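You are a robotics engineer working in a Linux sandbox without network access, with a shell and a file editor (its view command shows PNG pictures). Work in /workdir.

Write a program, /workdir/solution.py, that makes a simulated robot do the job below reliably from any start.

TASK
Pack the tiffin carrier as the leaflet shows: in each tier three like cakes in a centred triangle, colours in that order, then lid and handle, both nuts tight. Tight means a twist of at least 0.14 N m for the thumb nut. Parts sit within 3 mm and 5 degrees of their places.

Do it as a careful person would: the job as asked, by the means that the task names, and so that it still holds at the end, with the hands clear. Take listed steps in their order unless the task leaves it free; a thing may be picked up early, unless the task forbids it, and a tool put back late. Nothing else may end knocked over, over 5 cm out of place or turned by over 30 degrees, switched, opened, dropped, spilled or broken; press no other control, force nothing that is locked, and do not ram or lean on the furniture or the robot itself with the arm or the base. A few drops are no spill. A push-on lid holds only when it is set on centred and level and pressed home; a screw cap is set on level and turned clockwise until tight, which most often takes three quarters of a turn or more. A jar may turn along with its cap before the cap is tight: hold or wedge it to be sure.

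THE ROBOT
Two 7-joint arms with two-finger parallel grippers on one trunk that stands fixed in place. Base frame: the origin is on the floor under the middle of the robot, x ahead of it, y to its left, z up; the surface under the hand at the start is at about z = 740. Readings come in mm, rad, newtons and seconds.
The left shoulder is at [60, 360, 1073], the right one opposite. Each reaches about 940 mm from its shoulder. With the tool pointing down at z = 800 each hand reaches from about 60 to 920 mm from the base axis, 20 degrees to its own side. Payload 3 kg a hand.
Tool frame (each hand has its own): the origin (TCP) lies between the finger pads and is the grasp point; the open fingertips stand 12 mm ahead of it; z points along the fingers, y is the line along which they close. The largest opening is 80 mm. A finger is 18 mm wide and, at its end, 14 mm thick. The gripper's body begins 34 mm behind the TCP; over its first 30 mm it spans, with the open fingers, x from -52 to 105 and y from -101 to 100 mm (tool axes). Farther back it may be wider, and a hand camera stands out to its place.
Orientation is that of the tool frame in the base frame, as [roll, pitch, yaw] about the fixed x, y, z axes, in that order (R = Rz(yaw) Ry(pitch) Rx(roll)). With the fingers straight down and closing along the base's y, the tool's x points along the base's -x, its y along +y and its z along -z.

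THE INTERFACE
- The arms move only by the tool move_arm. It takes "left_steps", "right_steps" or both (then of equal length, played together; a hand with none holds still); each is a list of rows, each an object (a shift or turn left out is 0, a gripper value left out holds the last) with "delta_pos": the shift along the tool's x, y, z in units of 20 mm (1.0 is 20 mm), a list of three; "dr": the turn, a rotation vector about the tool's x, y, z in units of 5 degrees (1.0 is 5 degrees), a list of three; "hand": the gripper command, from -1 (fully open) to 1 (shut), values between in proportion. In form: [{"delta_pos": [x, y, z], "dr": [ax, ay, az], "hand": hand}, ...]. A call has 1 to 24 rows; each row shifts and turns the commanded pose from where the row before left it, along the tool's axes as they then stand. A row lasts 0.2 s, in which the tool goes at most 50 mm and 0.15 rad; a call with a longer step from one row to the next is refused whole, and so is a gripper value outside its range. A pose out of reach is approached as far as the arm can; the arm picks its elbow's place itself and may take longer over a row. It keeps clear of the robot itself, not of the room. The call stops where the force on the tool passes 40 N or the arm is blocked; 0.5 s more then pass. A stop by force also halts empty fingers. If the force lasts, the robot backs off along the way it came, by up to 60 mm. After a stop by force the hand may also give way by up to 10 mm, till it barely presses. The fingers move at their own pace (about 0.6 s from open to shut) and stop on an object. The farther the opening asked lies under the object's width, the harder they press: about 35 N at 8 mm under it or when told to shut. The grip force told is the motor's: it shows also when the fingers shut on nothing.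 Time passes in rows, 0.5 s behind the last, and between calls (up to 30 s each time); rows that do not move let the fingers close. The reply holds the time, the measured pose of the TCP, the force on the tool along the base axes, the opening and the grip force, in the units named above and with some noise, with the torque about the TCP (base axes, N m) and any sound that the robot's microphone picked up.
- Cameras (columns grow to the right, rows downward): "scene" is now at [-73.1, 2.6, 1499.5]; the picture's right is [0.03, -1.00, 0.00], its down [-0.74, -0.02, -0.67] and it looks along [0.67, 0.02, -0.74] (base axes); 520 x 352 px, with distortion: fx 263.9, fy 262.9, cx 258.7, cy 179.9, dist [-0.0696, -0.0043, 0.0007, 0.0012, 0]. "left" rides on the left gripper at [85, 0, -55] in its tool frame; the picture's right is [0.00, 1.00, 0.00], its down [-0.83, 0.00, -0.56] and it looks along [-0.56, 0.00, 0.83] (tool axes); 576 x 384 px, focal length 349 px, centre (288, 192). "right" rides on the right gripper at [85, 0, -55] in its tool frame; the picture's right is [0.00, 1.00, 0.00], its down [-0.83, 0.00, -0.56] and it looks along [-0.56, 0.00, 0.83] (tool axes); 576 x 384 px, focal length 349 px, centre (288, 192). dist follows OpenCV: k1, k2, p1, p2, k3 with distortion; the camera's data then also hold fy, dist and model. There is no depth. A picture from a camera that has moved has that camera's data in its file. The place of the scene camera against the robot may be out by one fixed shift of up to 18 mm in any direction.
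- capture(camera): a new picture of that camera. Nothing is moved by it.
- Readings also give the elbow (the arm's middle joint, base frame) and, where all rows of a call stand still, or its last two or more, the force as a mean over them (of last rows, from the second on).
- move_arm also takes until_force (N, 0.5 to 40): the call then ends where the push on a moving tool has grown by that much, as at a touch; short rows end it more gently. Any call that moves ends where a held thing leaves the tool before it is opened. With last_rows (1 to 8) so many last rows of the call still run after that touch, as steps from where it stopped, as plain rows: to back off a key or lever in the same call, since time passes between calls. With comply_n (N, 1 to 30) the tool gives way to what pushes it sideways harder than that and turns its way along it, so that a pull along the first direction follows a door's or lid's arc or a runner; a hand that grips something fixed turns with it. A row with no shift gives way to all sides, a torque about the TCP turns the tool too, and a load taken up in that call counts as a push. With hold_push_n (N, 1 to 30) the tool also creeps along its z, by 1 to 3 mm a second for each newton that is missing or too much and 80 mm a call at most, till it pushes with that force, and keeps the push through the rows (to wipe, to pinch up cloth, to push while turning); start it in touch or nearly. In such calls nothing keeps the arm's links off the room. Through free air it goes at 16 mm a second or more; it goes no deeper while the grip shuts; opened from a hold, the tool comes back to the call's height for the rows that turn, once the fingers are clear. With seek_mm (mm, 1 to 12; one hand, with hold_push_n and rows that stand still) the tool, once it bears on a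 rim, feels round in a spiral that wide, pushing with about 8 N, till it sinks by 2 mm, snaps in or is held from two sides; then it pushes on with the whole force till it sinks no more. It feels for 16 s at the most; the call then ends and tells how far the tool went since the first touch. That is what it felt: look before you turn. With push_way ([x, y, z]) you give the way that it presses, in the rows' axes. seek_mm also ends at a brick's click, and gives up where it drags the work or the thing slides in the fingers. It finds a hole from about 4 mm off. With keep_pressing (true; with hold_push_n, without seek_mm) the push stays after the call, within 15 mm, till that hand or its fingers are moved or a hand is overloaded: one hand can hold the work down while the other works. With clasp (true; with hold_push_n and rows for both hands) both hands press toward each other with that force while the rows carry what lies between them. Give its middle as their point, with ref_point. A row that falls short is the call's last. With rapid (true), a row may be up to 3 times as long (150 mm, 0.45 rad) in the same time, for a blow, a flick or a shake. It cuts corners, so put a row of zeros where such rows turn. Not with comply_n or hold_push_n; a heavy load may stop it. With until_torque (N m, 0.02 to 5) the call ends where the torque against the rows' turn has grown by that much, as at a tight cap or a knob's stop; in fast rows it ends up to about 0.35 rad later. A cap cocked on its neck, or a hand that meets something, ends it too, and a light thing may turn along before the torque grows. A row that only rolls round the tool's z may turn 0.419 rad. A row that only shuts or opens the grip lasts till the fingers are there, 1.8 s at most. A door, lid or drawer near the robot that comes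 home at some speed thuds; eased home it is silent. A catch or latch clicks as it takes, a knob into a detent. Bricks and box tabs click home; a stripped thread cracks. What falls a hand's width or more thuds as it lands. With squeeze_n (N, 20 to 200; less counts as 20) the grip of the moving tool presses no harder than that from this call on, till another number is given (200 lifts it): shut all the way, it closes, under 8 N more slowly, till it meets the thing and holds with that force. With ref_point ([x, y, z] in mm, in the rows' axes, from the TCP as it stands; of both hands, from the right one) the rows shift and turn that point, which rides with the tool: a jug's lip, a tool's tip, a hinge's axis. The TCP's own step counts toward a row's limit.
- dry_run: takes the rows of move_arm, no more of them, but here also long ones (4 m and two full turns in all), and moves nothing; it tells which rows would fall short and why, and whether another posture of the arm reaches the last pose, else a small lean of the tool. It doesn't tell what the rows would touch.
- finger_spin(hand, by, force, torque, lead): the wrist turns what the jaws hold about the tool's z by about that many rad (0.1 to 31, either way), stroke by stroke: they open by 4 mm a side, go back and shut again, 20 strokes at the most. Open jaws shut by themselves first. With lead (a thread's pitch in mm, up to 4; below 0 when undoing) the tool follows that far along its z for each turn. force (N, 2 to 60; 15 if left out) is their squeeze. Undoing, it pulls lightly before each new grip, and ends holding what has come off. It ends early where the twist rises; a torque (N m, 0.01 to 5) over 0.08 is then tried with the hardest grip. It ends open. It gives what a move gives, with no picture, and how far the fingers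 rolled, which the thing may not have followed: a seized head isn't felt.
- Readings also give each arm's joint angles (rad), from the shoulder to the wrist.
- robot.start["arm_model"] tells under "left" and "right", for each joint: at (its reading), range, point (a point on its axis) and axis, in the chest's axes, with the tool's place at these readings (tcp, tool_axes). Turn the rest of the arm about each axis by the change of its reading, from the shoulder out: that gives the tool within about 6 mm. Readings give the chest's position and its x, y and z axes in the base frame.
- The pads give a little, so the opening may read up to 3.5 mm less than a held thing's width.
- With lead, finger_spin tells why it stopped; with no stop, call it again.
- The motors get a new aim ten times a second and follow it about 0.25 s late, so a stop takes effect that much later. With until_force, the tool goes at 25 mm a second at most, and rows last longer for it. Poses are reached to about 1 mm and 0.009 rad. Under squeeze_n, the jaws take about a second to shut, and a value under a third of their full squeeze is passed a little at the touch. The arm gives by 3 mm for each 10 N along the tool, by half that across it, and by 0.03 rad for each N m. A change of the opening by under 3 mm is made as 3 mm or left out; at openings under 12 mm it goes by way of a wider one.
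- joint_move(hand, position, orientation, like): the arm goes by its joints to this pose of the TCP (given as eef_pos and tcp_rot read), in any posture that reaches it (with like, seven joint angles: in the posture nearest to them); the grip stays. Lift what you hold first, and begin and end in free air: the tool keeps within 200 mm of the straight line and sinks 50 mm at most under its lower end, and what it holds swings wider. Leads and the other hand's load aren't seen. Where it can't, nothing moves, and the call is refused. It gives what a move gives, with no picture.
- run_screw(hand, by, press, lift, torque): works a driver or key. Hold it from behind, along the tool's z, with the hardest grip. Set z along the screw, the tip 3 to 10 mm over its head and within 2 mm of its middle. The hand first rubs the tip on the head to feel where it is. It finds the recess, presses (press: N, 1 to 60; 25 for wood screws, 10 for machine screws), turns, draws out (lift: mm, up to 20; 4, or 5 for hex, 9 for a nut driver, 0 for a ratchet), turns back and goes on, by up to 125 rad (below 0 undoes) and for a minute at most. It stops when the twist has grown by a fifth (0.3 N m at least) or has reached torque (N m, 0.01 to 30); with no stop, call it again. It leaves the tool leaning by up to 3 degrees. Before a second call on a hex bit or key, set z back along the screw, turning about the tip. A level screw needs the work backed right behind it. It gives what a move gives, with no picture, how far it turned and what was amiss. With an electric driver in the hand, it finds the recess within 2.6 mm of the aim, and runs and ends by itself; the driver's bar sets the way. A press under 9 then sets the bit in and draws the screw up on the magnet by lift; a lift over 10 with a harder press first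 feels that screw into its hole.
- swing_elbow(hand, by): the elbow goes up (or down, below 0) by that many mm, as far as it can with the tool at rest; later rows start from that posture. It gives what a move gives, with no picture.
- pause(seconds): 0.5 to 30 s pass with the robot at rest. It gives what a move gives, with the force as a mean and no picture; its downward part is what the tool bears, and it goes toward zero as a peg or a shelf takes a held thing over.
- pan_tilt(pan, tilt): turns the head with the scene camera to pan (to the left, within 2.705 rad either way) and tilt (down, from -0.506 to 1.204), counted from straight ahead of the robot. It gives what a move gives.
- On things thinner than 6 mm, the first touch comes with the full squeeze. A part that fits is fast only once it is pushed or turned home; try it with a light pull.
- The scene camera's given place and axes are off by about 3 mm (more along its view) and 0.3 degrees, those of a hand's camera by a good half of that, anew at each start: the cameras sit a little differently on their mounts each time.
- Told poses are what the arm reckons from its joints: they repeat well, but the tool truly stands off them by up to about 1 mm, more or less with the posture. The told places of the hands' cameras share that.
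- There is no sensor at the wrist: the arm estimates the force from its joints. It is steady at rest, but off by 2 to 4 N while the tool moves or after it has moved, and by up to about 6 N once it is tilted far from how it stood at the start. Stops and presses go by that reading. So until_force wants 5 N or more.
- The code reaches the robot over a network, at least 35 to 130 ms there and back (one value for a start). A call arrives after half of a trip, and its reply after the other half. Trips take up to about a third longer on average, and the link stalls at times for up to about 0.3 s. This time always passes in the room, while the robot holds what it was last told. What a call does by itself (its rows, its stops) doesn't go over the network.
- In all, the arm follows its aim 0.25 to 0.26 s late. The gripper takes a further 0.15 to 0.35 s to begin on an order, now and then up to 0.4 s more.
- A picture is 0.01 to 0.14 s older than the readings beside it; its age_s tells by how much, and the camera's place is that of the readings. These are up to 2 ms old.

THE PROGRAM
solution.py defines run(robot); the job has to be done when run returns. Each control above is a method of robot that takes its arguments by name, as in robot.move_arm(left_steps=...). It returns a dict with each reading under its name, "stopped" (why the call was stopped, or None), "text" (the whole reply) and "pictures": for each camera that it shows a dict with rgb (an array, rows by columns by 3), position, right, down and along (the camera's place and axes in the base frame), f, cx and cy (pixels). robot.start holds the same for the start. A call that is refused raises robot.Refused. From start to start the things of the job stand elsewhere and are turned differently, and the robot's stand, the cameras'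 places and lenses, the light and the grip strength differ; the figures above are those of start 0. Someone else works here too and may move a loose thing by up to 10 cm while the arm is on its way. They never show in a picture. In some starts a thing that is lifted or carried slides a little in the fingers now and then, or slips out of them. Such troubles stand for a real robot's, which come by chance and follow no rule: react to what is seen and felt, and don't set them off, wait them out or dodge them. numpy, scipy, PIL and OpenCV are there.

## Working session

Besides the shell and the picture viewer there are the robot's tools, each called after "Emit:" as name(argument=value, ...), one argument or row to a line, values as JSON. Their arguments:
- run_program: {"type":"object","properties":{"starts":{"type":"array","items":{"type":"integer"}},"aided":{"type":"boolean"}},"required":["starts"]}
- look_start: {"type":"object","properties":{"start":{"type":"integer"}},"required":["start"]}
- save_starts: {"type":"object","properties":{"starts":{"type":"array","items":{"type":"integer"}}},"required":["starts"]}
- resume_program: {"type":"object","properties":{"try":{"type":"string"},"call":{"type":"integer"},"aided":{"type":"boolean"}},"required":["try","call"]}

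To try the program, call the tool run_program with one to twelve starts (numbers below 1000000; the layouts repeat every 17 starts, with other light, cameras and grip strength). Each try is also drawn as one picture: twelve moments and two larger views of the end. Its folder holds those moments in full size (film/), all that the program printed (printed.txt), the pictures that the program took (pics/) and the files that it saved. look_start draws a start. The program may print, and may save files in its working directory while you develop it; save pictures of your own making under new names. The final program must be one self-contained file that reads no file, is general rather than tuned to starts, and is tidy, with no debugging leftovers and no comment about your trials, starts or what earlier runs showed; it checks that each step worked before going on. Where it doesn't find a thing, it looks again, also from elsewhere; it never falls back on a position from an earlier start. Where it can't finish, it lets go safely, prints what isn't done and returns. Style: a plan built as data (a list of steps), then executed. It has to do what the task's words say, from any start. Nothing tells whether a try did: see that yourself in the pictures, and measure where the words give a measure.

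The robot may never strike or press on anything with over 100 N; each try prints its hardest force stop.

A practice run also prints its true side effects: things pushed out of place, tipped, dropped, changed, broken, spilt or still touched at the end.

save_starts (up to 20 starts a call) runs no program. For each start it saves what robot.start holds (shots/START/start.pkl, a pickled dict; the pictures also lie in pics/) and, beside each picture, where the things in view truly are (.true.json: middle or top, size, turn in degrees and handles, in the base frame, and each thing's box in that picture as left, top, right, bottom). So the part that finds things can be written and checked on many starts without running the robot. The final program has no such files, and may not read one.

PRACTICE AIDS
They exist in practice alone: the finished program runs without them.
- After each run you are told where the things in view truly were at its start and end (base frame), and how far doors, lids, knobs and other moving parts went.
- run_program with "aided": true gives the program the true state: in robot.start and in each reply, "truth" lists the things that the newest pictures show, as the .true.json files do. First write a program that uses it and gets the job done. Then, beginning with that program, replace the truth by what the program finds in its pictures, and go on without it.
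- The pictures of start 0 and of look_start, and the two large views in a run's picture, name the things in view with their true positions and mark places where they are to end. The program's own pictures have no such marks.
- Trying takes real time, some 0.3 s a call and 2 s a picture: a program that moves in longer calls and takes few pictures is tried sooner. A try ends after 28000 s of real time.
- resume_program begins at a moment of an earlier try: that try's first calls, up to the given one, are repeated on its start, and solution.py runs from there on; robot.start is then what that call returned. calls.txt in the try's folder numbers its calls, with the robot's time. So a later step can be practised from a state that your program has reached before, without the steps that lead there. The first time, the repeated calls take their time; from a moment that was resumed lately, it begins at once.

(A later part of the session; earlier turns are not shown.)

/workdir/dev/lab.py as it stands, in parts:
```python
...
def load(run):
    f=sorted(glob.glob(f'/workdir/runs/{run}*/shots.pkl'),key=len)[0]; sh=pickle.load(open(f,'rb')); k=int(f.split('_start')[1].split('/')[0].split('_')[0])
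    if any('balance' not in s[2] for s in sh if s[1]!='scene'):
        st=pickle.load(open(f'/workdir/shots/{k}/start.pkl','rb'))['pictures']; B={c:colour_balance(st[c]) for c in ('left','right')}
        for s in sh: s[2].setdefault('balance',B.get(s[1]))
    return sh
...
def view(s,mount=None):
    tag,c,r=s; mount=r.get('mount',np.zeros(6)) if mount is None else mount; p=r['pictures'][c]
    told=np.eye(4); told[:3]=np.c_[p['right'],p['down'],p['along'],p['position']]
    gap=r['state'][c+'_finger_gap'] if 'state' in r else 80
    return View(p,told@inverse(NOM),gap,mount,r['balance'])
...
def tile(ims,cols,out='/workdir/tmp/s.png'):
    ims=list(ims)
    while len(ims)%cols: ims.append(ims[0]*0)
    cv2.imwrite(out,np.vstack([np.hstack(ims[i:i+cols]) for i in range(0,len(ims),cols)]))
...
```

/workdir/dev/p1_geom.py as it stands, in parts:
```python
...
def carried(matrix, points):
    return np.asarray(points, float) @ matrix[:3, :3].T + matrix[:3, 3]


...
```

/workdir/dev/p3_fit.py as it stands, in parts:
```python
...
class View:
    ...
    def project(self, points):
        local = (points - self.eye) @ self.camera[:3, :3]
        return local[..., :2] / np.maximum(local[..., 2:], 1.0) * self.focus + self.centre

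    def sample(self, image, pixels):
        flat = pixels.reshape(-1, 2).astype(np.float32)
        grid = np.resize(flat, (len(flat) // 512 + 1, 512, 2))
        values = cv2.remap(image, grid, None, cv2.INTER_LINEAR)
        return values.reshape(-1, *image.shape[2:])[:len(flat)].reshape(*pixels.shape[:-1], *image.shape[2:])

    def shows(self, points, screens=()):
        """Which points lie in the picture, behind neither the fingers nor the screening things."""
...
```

```bash
cd /workdir; cat > tmp/lg.sh <<'E'
# lg.sh RUN pattern before after
n=$(grep -n "$2" /workdir/runs/$1/log.txt | head -1 | cut -d: -f1); sed -n "$((n-$3)),$((n+$4))p" /workdir/runs/$1/log.txt | sed 's/<[a-z]* joints allow[^>]*>//; s/<stops so far[^>]*>//; s/  */ /g' | cut -c1-230
E
sh tmp/lg.sh 087_start311 "passed its limit" 12 5; head -12 runs/087_start311/notes.txt | cut -c1-200; echo; sh tmp/lg.sh 087_start309 "passed its limit" 6 2;  grep -n -B3 -A3 TROUBLE runs/087_start309/notes.txt | cut -c1-200; head -30 runs/087_start309/notes.txt | cut -c1-200
```

```text
[17] 101.8 r move_arm n16 -> [ 451.4 -519.8 1109.4] h 0.1 t 0.2 F [2.3 0.1 0.3] M [ 0. 0.16 -0.11] gap 80.0 grip 0.1 
[17] 105.1 l move_arm n13 -> [663.2 121.6 960.5] h 8.1 t 25.9 F [-0.7 1.2 -0.2] M [-0.13 0.39 0.17] gap 80.0 grip 0.1 
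[18] 107.7 l move_arm n5 -> [630.5 178.4 857.6] h 20.0 t 14.3 F [-0.1 0.2 -0.7] M [-0.12 0.34 0.1 ] gap 80.0 grip 0.0 
[18] 109.1 l move_arm n3 -> [630.7 178.4 812.4] h 19.8 t 13.8 F [-0.8 1.1 0. ] M [-0.2 0.24 0.01] gap 80.0 grip 0.0 
[18] 110.8 l move_arm n2 [24.0] -> [630.7 178.5 812.6] h 19.8 t 13.7 F [-0.7 1.1 0.1] M [-0.2 0.24 0. ] gap 23.7 grip 0.1 
[19] 112.5 l move_arm n4 -> [630.5 178.9 789.9] h 20.3 t 13.7 F [-1.8 -0.6 -1.2] M [-0.01 0.11 0.05] gap 23.7 grip 0.0 
[19] 115.2 l move_arm n10 {'until_force': 8} -> [631.2 179.6 765.3] h 20.0 t 14.1 F [0.6 1.4 0. ] M [-0.11 0.27 0.03] gap 23.7 grip 0.1 
[19] 116.2 l move_arm n2 -> [631.2 178.9 765.4] h 19.9 t 14.2 F [-0.1 1.9 -0.5] M [-0.14 0.27 0.08] gap 23.7 grip 0.1 
[19] 118.0 l move_arm n6 {'until_force': 6} -> [631.3 178.7 762.3] h 19.9 t 13.6 F [-0.1 1.2 1.7] M [-0.14 0.29 0.09] gap 23.7 grip 0.0 
[19] 119.5 l move_arm n2 [0.0] -> [631.6 179.1 762.3] h 19.9 t 13.5 F [0.7 2.2 2.1] M [-0.05 0.23 0.07] gap 3.8 grip 44.2 
[19] 120.5 l move_arm n2 -> [631.6 179.1 762.3] h 19.9 t 13.5 F [0.8 2.2 2.5] M [-0.1 0.35 0.05] gap 3.8 grip 44.0 
[19] 122.2 l move_arm n5 -> [615. 173.7 762.1] h 31.0 t 13.4 F [1.1 1.8 3.6] M [-0.11 0.22 -0.07] gap 3.6 grip 44.1 
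[19] 123.1 l move_arm n5 -> [613.7 173.6 762.2] h 31.4 t 13.4 F [-2. 1. 0.9] M [-0.09 0.26 -0.09] gap 3.6 grip 44.0 stopped in row 2 (left hand): the force on the tool passed its limit at 40 N (the readings are from after the 
[19] 124.8 l move_arm n2 [12.6] -> [614.8 173.9 762.3] h 31.5 t 13.4 F [-0.4 1.2 0.2] M [-0.16 0.28 -0.06] gap 12.6 grip 0.1 
[19] 126.1 l move_arm n3 -> [614.3 173.7 808.9] h 31.4 t 13.4 F [0. 0.7 0.5] M [-0.15 0.33 -0.07] gap 12.6 grip 0.1 
[19] 129.5 l move_arm n14 -> [ 449.4 520.7 1109.1] h 0.0 t 0.2 F [-0.1 -0.8 -0.3] M [ 0.02 0.17 -0.01] gap 12.6 grip 0.1 
[19] 131.2 l move_arm n2 [80.0] -> [ 449.6 520.7 1109. ] h 0.0 t 0.2 F [-0.2 -0.6 -0.4] M [ 0. 0.16 -0.01] gap 79.6 grip 0.1 
[19] 132.6 l move_arm n4 -> [ 470. 449.5 1105.4] h -0.3 t 17.9 F [-0.5 2.2 -0.8] M [-0.33 0.25 0.08] gap 79.6 grip 0.1 
[12] 56s l mount gap 80.0 grip 0.0 Fz 0.2 [-0.27  0.2  -1.17 -0.07 -0.24 -0.02]
        cream tier [605.74 536.79 740.  ] yaw 7.8  tilt 0.0 sup 0.98/1969
[17] 83s r mount gap 80.0 grip 0.1 Fz 0.7 [-1.93 -0.33  0.99  0.14  0.12  0.12]
        frame [652.98 120.24 740.31] yaw -0.1  tilt 0.1 sup 0.97/2555
[19] 111s l under gap 23.7 grip 0.1 Fz 0.1 frame [652.13 119.45 740.  ] yaw 0.0 in hand [-17.46 -62.42  70.82] tilt 0.1 sup 0.97/2555
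        frame [652.61 119.56 740.22] yaw -0.3 in hand [-17.89 -62.49  70.49] tilt 0.1 sup 0.90/229
[19] 120s l taken gap 3.8 grip 44.2 Fz 2.1 frame [652.44 119.53 740.  ] yaw -0.1 in hand [ -4.53 -63.1   21.87] tilt 0.2 sup 0.97/2555
        7.07
TROUBLE 123.1 the left arm stopped short: stopped in row 2 (left hand): the force on the tool passed its limit at 40 N (the readings are from after the stop); the commanded pose is now the measured on
[32] 194s l mount gap 79.6 grip 0.1 Fz -0.1 [-0.28 -0.12 -1.67 -0.1  -0.2  -0.09]
        frame [643.25 118.07 740.17] yaw 7.3  tilt 0.0 sup 0.96/2575
[37] 249s r mount gap 80.0 grip 0.1 Fz 1.7 [-1.97 -0.22  1.    0.13  0.12  0.18]

[36] 327.9 r move_arm n17 -> [673.1 48.6 943.6] h 16.8 t 2.1 F [-0.2 -1. 1. ] M [0.01 0.06 0.12] gap 80.1 grip 0.0 
[37] 332.0 r move_arm n13 -> [682. 70.9 887.8] h -269.1 t 14.4 F [0.5 2.2 0.3] M [-0.32 0.19 0. ] gap 80.1 grip 0.0 
[37] 333.2 r move_arm n3 -> [681.7 70.4 812.4] h -269.1 t 13.9 F [-1. -0.2 -0.1] M [-0.01 0.01 -0.03] gap 80.1 grip 0.0 
[37] 334.9 r move_arm n2 [24.0] -> [681.6 70.5 812.4] h -269.1 t 13.9 F [-1.2 0.3 0.2] M [-0.07 0. -0.03] gap 23.9 grip 0.0 
[38] 336.7 r move_arm n4 -> [681.4 69.9 790.5] h -269.1 t 14.0 F [-0.6 1. 0.9] M [-0.13 0.01 0.04] gap 23.9 grip 0.0 
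[38] 339.5 r move_arm n10 {'until_force': 8} -> [681.8 70.1 765.3] h -268.6 t 13.9 F [1.2 1.1 0.8] M [-0.1 0.12 0.16] gap 23.9 grip 0.0 
[38] 341.1 r move_arm n6 {'until_force': 6} -> [681.6 70. 762.9] h -268.7 t 14.3 F [2.8 0.5 1.7] M [-0.1 0.18 0.06] gap 23.9 grip 0.5 stopped in row 5 (right hand): the force on the tool passed its limit at 40 N (the readings are 
[38] 342.6 r move_arm n2 [0.0] -> [681.5 69.7 762.7] h -268.6 t 14.2 F [ 1.6 -0.5 1.6] M [-0.16 0.14 0.01] gap 3.1 grip 40.6 
[38] 343.6 r move_arm n2 -> [681.6 69.7 762.7] h -268.7 t 14.2 F [ 1.7 -0.8 1.7] M [-0.14 0.16 0.02] gap 3.1 grip 41.6 
10-        handle [616.87  95.03 740.16] yaw 91.2 in hand [-0.07  0.86 77.14] tilt 0.0 sup 1.00/236
11-[23] 184s l taken gap 74.1 grip 40.8 Fz 6.2 handle [616.98  94.83 740.  ] yaw 91.2 in hand [ 0.01  0.18 27.2 ] tilt 0.0 sup 0.97/942
12-        5.04
13:TROUBLE 210.1 there is no way to fetch the thumb nut
14-[35] 267s r under gap 23.9 grip 0.0 Fz 0.8 frame [763.34  11.96 740.  ] yaw 136.8 in hand [  0.29 -62.71  70.7 ] tilt 0.1 sup 0.96/1351
15-        frame [762.74  12.3  740.73] yaw 137.1 in hand [ -0.39 -62.79  69.97] tilt 0.1 sup 0.95/180
16-[35] 275s r taken gap 4.2 grip 40.9 Fz 0.5 frame [762.98  12.14 740.  ] yaw 137.1 in hand [ -0.03 -63.29  20.7 ] tilt 0.1 sup 0.96/1351
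[12] 55s l mount gap 80.1 grip 0.0 Fz 1.3 [ 1.29  1.05 -3.59 -0.04  0.01  0.11]
        frame [762.62  90.91 740.19] yaw 91.7  tilt 0.0 sup 0.96/2409
[17] 86s r mount gap 80.1 grip 0.0 Fz 1.0 [-2.23  0.05  0.95 -0.11 -0.    0.04]
        pink tier [ 851.31 -153.56  740.08] yaw -7.4  tilt 0.1 sup 0.99/1993
[19] 136s l under gap 24.2 grip 0.0 Fz 1.7 frame [762.77  90.54 740.  ] yaw 91.7 in hand [-0.34 63.06 71.06] tilt 0.1 sup 0.96/2409
        frame [762.87  90.4  740.82] yaw 91.6 in hand [-0.45 63.2  70.24] tilt 0.1 sup 0.90/188
[19] 143s l taken gap 3.9 grip 41.0 Fz 1.7 frame [762.82  90.48 740.  ] yaw 91.6 in hand [-0.45 62.74 22.11] tilt 0.2 sup 0.96/2409
        2.11
[23] 177s l under gap 79.6 grip 0.0 Fz 1.1 handle [617.14  94.57 740.  ] yaw 91.2 in hand [-0.34  0.4  77.3 ] tilt 0.0 sup 0.97/942
        handle [616.87  95.03 740.16] yaw 91.2 in hand [-0.07  0.86 77.14] tilt 0.0 sup 1.00/236
[23] 184s l taken gap 74.1 grip 40.8 Fz 6.2 handle [616.98  94.83 740.  ] yaw 91.2 in hand [ 0.01  0.18 27.2 ] tilt 0.0 sup 0.97/942
        5.04
TROUBLE 210.1 there is no way to fetch the thumb nut
[35] 267s r under gap 23.9 grip 0.0 Fz 0.8 frame [763.34  11.96 740.  ] yaw 136.8 in hand [  0.29 -62.71  70.7 ] tilt 0.1 sup 0.96/1351
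        frame [762.74  12.3  740.73] yaw 137.1 in hand [ -0.39 -62.79  69.97] tilt 0.1 sup 0.95/180
[35] 275s r taken gap 4.2 grip 40.9 Fz 0.5 frame [762.98  12.14 740.  ] yaw 137.1 in hand [ -0.03 -63.29  20.7 ] tilt 0.1 sup 0.96/1351
        4.32
[38] 335s r under gap 23.9 grip 0.0 Fz 0.2 frame [744.75  71.36 740.  ] yaw 135.8 in hand [ 17.48 -63.27  70.16] tilt 0.1 sup 0.96/1351
        frame [744.3   71.7  741.13] yaw 136.5 in hand [ 16.88 -62.82  69.14] tilt 0.2 sup 0.99/196
[38] 343s r taken gap 3.1 grip 40.6 Fz 1.6 frame [744.43  71.55 740.  ] yaw 136.2 in hand [  5.29 -62.99  21.98] tilt 0.2 sup 0.96/1351
        5.30
[42] 389s l under gap 55.9 grip 0.1 Fz 0.0 lid [600.78 303.25 740.  ] yaw 0.0 in hand [ 0.68 -1.27 78.4 ] tilt 0.0 sup 0.99/403
        lid [600.84 303.53 740.45] yaw 0.0 in hand [ 0.85 -1.04 77.95] tilt 0.1 sup 0.99/194
[42] 396s l taken gap 34.6 grip 40.7 Fz 1.9 lid [600.81 303.41 740.  ] yaw 0.0 in hand [-0.19  0.64 29.4 ] tilt 0.1 sup 0.99/403
        1.89
[45] 438s l under gap 43.7 grip 0.0 Fz 0.8 thumb nut [899.12 167.47 740.  ] yaw -0.0 in hand [-45.75  -0.58  49.23] tilt 0.0 sup 1.00/228
        thumb nut [899.07 167.02 740.15] yaw -0.0 in hand [-45.57  -0.14  49.2 ] tilt 0.0 sup 1.00/76
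[45] 444s l taken gap 25.2 grip 42.0 Fz 0.3 thumb nut [899.01 167.2  740.  ] yaw -0.0 in hand [-9.23  0.44 15.92] tilt 0.0 sup 1.00/228
        79.99
[48] 503s l under gap 26.3 grip 0.1 Fz 1.3 green tier [811.78 325.24 740.  ] yaw 3.9 in hand [-0.37 63.38 88.  ] tilt 0.0 sup 0.98/1004
```

```bash
cd /workdir; for d in runs/06[0-9]_* runs/07* runs/08*; do [ -f $d/log.txt ] && grep -H "passed its limit" $d/log.txt; done | sed 's/<[a-z]* joints allow[^>]*>//; s/  */ /g; s/runs.//; s/.log.txt//; s/stopped in//; s/(.*hand).*limit//; s/(the readings.*//' | cut -c1-200; cat dev/lab.py | head -60
```

```text
064_start103:[19] 117.6 l move_arm n2 [0.0] -> [607.9 55.7 761.3] h -97.5 t 0.2 F [ 0. -0.6 0.1] M [-0.1 0.13 0.12] gap 13.7 grip 1.9  row 1  at 40 N 
064_start105:[50] 553.3 r move_arm n2 [0.0] -> [740.9 -68. 762.2] h 49.5 t 14.1 F [-1.3 -1.6 1.4] M [ 0.09 0.36 -0.22] gap 4.2 grip 36.9  row 1  at 40 N 
064_start105:[71] 723.3 l move_arm n4 -> [633.7 60.5 760.3] h -72.7 t 0.3 F [ 0.3 0.2 -0.8] M [0.28 0.07 0. ] gap 4.2 grip 37.2  row 3  at 40 N 
067_start120:[19] 110.8 r move_arm n11 {'until_force': 6} -> [618.1 14.4 760.3] h -237.4 t 0.1 F [-1.5 0. -0.3] M [ 0.09 -0.16 0.1 ] gap 24.1 grip 0.0  row 7  at 40 N 
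068_start128:[34] 352.4 l move_arm n2 -> [634.2 196. 759.7] h -65.0 t 0.2 F [-0.7 -0.1 -0.4] M [-0.17 -0.08 0.08] gap 23.9 grip 0.0  row 2  at 40 N 
068_start134:[22] 153.3 r move_arm n2 -> [677.5 -0.3 760.2] h 89.9 t 0.1 F [-0.6 -0.5 -0.3] M [ 0.11 -0.07 0.21] gap 23.6 grip 0.0  row 2  at 40 N 
080_start209:[19] 121.4 r move_arm n5 -> [584.3 96.7 762.7] h -248.0 t 13.9 F [ 0.1 -0.9 2.4] M [ 0.07 -0.08 -0.09] gap 3.1 grip 26.3  row 2  at 40 N 
080_start209:[19] 122.3 r move_arm n2 [12.1] -> [584.9 96.6 762.8] h -248.1 t 13.9 F [3.6 0.3 1.5] M [0.09 0.3 0.03] gap 3.7 grip 0.3  row 1  at 40 N 
080_start234:[22] 146.2 l move_arm n5 {'until_force': 6} -> [728.5 188.9 762. ] h 21.7 t 13.8 F [-0.8 0.6 1.2] M [-0.37 -0.23 0.24] gap 24.3 grip 0.0  row 5  at 40 N 
080_start234:[22] 156.8 l move_arm n4 -> [604.2 169.4 762. ] h 53.4 t 13.9 F [-2.6 1.3 2.1] M [-0.31 -0.24 0.1 ] gap 4.2 grip 24.8  row 3  at 40 N 
087_start309:[38] 341.1 r move_arm n6 {'until_force': 6} -> [681.6 70. 762.9] h -268.7 t 14.3 F [2.8 0.5 1.7] M [-0.1 0.18 0.06] gap 23.9 grip 0.5  row 5  at 40 N 
087_start311:[19] 123.1 l move_arm n5 -> [613.7 173.6 762.2] h 31.4 t 13.4 F [-2. 1. 0.9] M [-0.09 0.26 -0.09] gap 3.6 grip 44.0  row 2  at 40 N 
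import sys,pickle,glob,os
sys.path.insert(0,'/workdir/dev')
for f in sorted(glob.glob('/workdir/dev/p[0-9]_*.py')): exec(compile(open(f).read(),f,'exec'))
np.set_printoptions(suppress=True,precision=2,linewidth=170)
def load(run):
    f=sorted(glob.glob(f'/workdir/runs/{run}*/shots.pkl'),key=len)[0]; sh=pickle.load(open(f,'rb')); k=int(f.split('_start')[1].split('/')[0].split('_')[0])
    if any('balance' not in s[2] for s in sh if s[1]!='scene'):
        st=pickle.load(open(f'/workdir/shots/{k}/start.pkl','rb'))['pictures']; B={c:colour_balance(st[c]) for c in ('left','right')}
        for s in sh: s[2].setdefault('balance',B.get(s[1]))
    return sh
NOM=np.eye(4); _a=math.atan2(85,125); NOM[:3]=np.c_[[0,1,0],[-math.cos(_a),0,-math.sin(_a)],[-math.sin(_a),0,math.cos(_a)],[85,0,-55]]
def view(s,mount=None):
    tag,c,r=s; mount=r.get('mount',np.zeros(6)) if mount is None else mount; p=r['pictures'][c]
    told=np.eye(4); told[:3]=np.c_[p['right'],p['down'],p['along'],p['position']]
    gap=r['state'][c+'_finger_gap'] if 'state' in r else 80
    return View(p,told@inverse(NOM),gap,mount,r['balance'])
def draw(v,bodies,screens=(),zoom=2,fitted=True,crop=None):
    im=np.clip(v.rgb[...,::-1],0,255).astype(np.uint8); im=cv2.resize(im,None,fx=zoom,fy=zoom,interpolation=cv2.INTER_CUBIC)
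    cam=v.camera
    if fitted and hasattr(v,'fitted'): v.camera=v.fitted
    sol=list(bodies)+list(screens); allp=[]
    for b in bodies:
        P,T,W=v.edges_of(b,sol)
        if not len(P): continue
        X=carried(b.pose,P); t,n,tr=v.find_edges(X,T@b.pose[:3,:3].T,W,1.5); uv=v.project(X); allp.append(uv)
        ok=(np.abs(((t-uv)*n).sum(1))<1)&(tr>.3)
        for u,o in zip(uv,ok): cv2.circle(im,tuple(((u+.5)*zoom*16-8).astype(int)),10,(255,0,0) if o else (0,0,255),-1,cv2.LINE_AA,4)
    v.camera=cam
    if crop and allp:
        a=np.vstack(allp); c=(a.min(0)+a.max(0))/2*zoom; h=(a.max(0)-a.min(0)).max()/2*zoom+12*zoom
        M=np.array([[1,0,h-c[0]],[0,1,h-c[1]]])*(crop/2/h); im=cv2.warpAffine(im,M,(crop,crop),flags=cv2.INTER_LINEAR)
    return np.ascontiguousarray(im[::-1,::-1])
def tile(ims,cols,out='/workdir/tmp/s.png'):
    ims=list(ims)
    while len(ims)%cols: ims.append(ims[0]*0)
    cv2.imwrite(out,np.vstack([np.hstack(ims[i:i+cols]) for i in range(0,len(ims),cols)]))
def desc(b): return '%s yaw %.2f tilt %.2f sup %.2f n %d'%(place_of(b.pose),yaw_of(b.pose),tilt_of(b.pose),b.support,b.seen)
def groups(items):
    """items: (body, views). Per edge group: least-squares outward and upward offset in mm."""
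    G={}
    for b,views in items:
        for v in views:
            cam=v.camera; v.camera=v.fitted
            for k,e in enumerate(b.kind.edges(carried(inverse(b.pose),v.eye))):
                if not len(e.points): continue
                X=carried(b.pose,e.points); s=v.shows(X,[b])
                if s.sum()<2: continue
                X=X[s]; T=e.tangents[s]@b.pose[:3,:3].T; t,n,tr=v.find_edges(X,T,np.tile(e.tint,(len(X),1)),2.5); uv=v.project(X)
                out=np.cross(T,UP); vert=norm(out)<.3
                out[vert]=np.cross(T,v.eye-X)[vert]; out=unit(out)
                G.setdefault(k,[]).append(np.c_[((v.project(X+out)-uv)*n).sum(1),((v.project(X+UP)-uv)*n).sum(1),((t-uv)*n).sum(1),tr])
            v.camera=cam
    for k,g in G.items():
        g=np.vstack(g); x=np.zeros(2)
        for c in (2,1,.7,.5,.5,.5):
            w=g[:,3]/(1+((g[:,2]-g[:,:2]@x)/c)**2)**2
            x=np.linalg.solve(g[:,:2].T@(g[:,:2]*w[:,None])+np.eye(2)*.05,g[:,:2].T@(w*g[:,2]))
        r=g[:,2]-g[:,:2]@x; ok=(np.abs(r)<1)&(g[:,3]>.3)
        print(' group',k,'n',len(g),'out %.2f up %.2f'%tuple(x),'inl %.2f rms %.2f'%(ok.mean(),np.sqrt((r[ok]**2).mean()) if ok.any() else 0))
def survey_shots(k): return load(f'{"009" if k<9 else "010"}_start{k}')
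```

View /workdir/runs/087_start309/film.png

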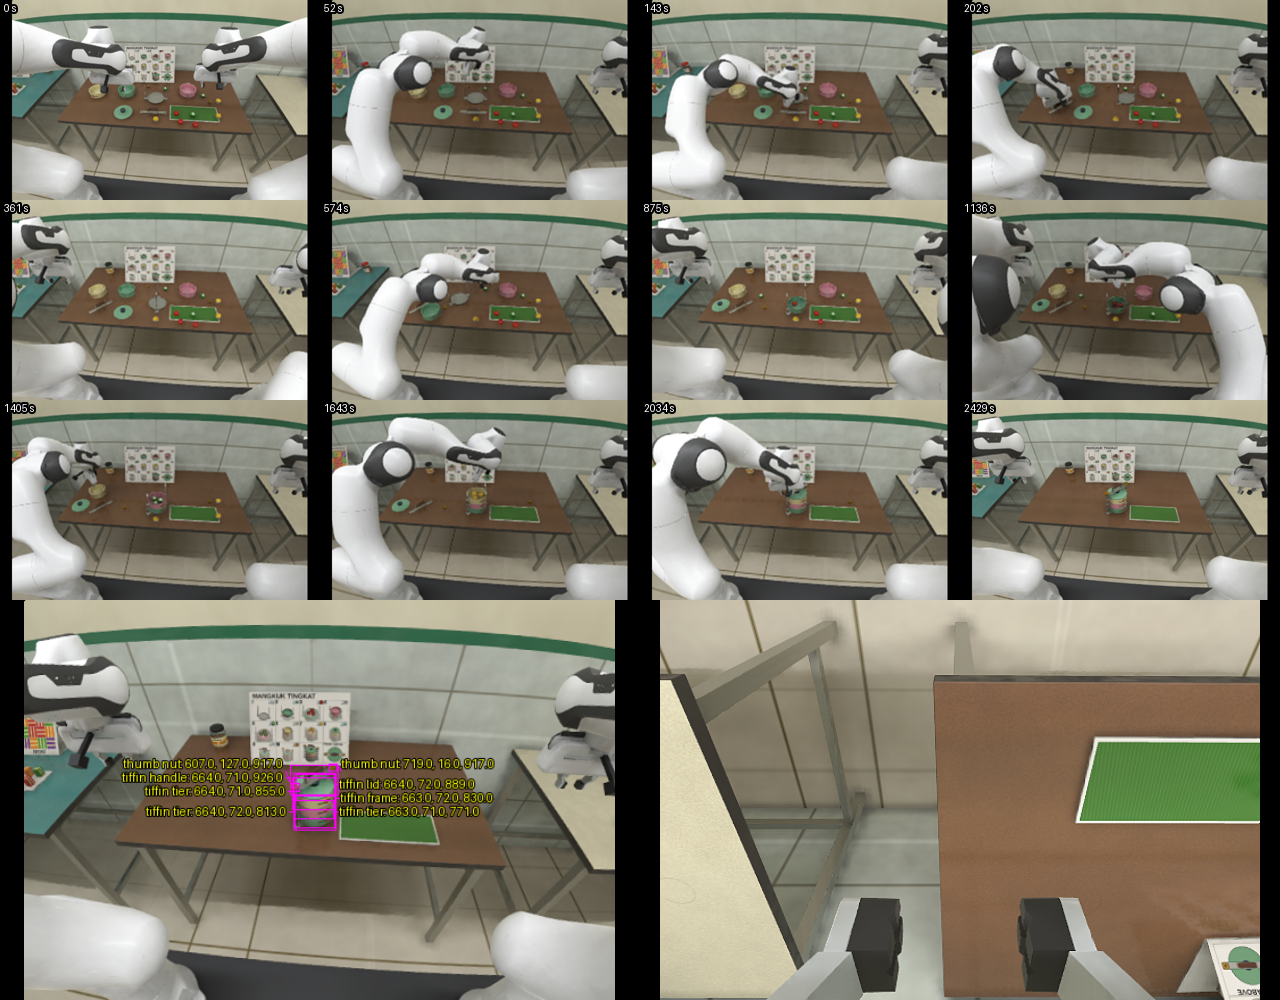

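```bash
cd /workdir; cat > tmp/t140.py <<'E'
exec(open('/workdir/dev/lab.py').read())
ims=[]
for k in range(300,312):
    sh=load(f'087_start{k}')
    L=[p for n,p,_,_ in sh[12][2]['things'] if n=='leaflet'][0]
    best=None
    for s in sh:
        v=view(s)
        g=np.array([[ (0.577*z, y, z) for y in np.linspace(215,-215,460)] for z in np.linspace(280,0,320)])
        W=carried(L,g.reshape(-1,3)); sc=v.shows(W[::50]).mean()
        if best is None or sc>best[0]: best=(sc,v,W)
    sc,v,W=best
    im=v.sample(v.rgb,v.project(W)).reshape(320,460,3)
    ims.append(np.clip(im[...,::-1],0,255).astype(np.uint8))
tile(ims,4)
E
python3 tmp/t140.py
```

```text
(no output)
```

View /workdir/tmp/s.png

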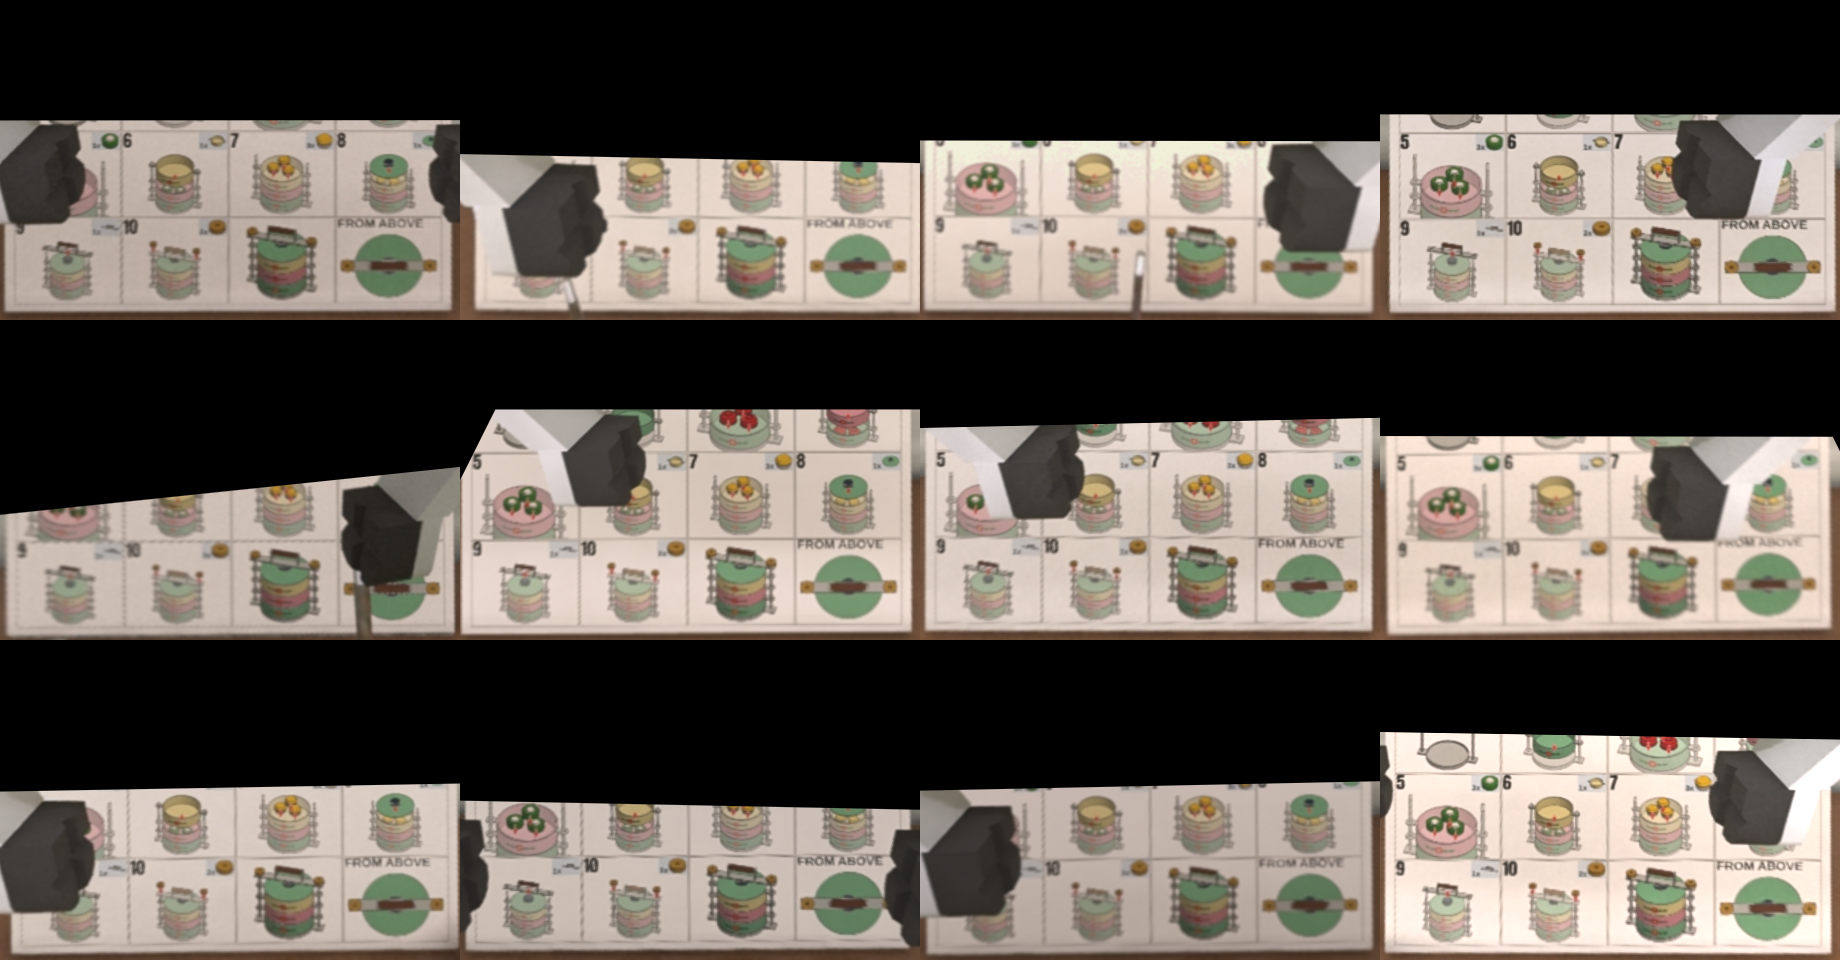

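```bash
cd /workdir; cat > tmp/t141.py <<'E'
exec(open('/workdir/dev/lab.py').read())
ims=[]
for k in (301,305,311):
    sh=load(f'087_start{k}')
    for i in (8,9,10,11,12):
        v=view(sh[i]); ims.append(np.clip(v.rgb[::-1,::-1,::-1],0,255).astype(np.uint8)[60:330,130:450])
    for i in (-12,-11,-10,-9,-8):
        pass
tile(ims,5)
E
python3 tmp/t141.py; ls shots | head; ls shots/0 shots/0/pics 2>/dev/null; python3 -c "
import json,glob
f=sorted(glob.glob('/workdir/shots/0/pics/*scene*.true.json'))
print(f)
for t in json.load(open(f[0])) if f else []: print(t)
" | cut -c1-330 | head -24
```

```text
0
1
10
11
12
13
14
15
16
2
shots/0:
pics
start.pkl

shots/0/pics:
000_left.json
000_left.png
000_left.true.json
000_right.json
000_right.png
000_right.true.json
000_scene.json
000_scene.png
000_scene.true.json
['/workdir/shots/0/pics/000_scene.true.json']
time_s
things
```

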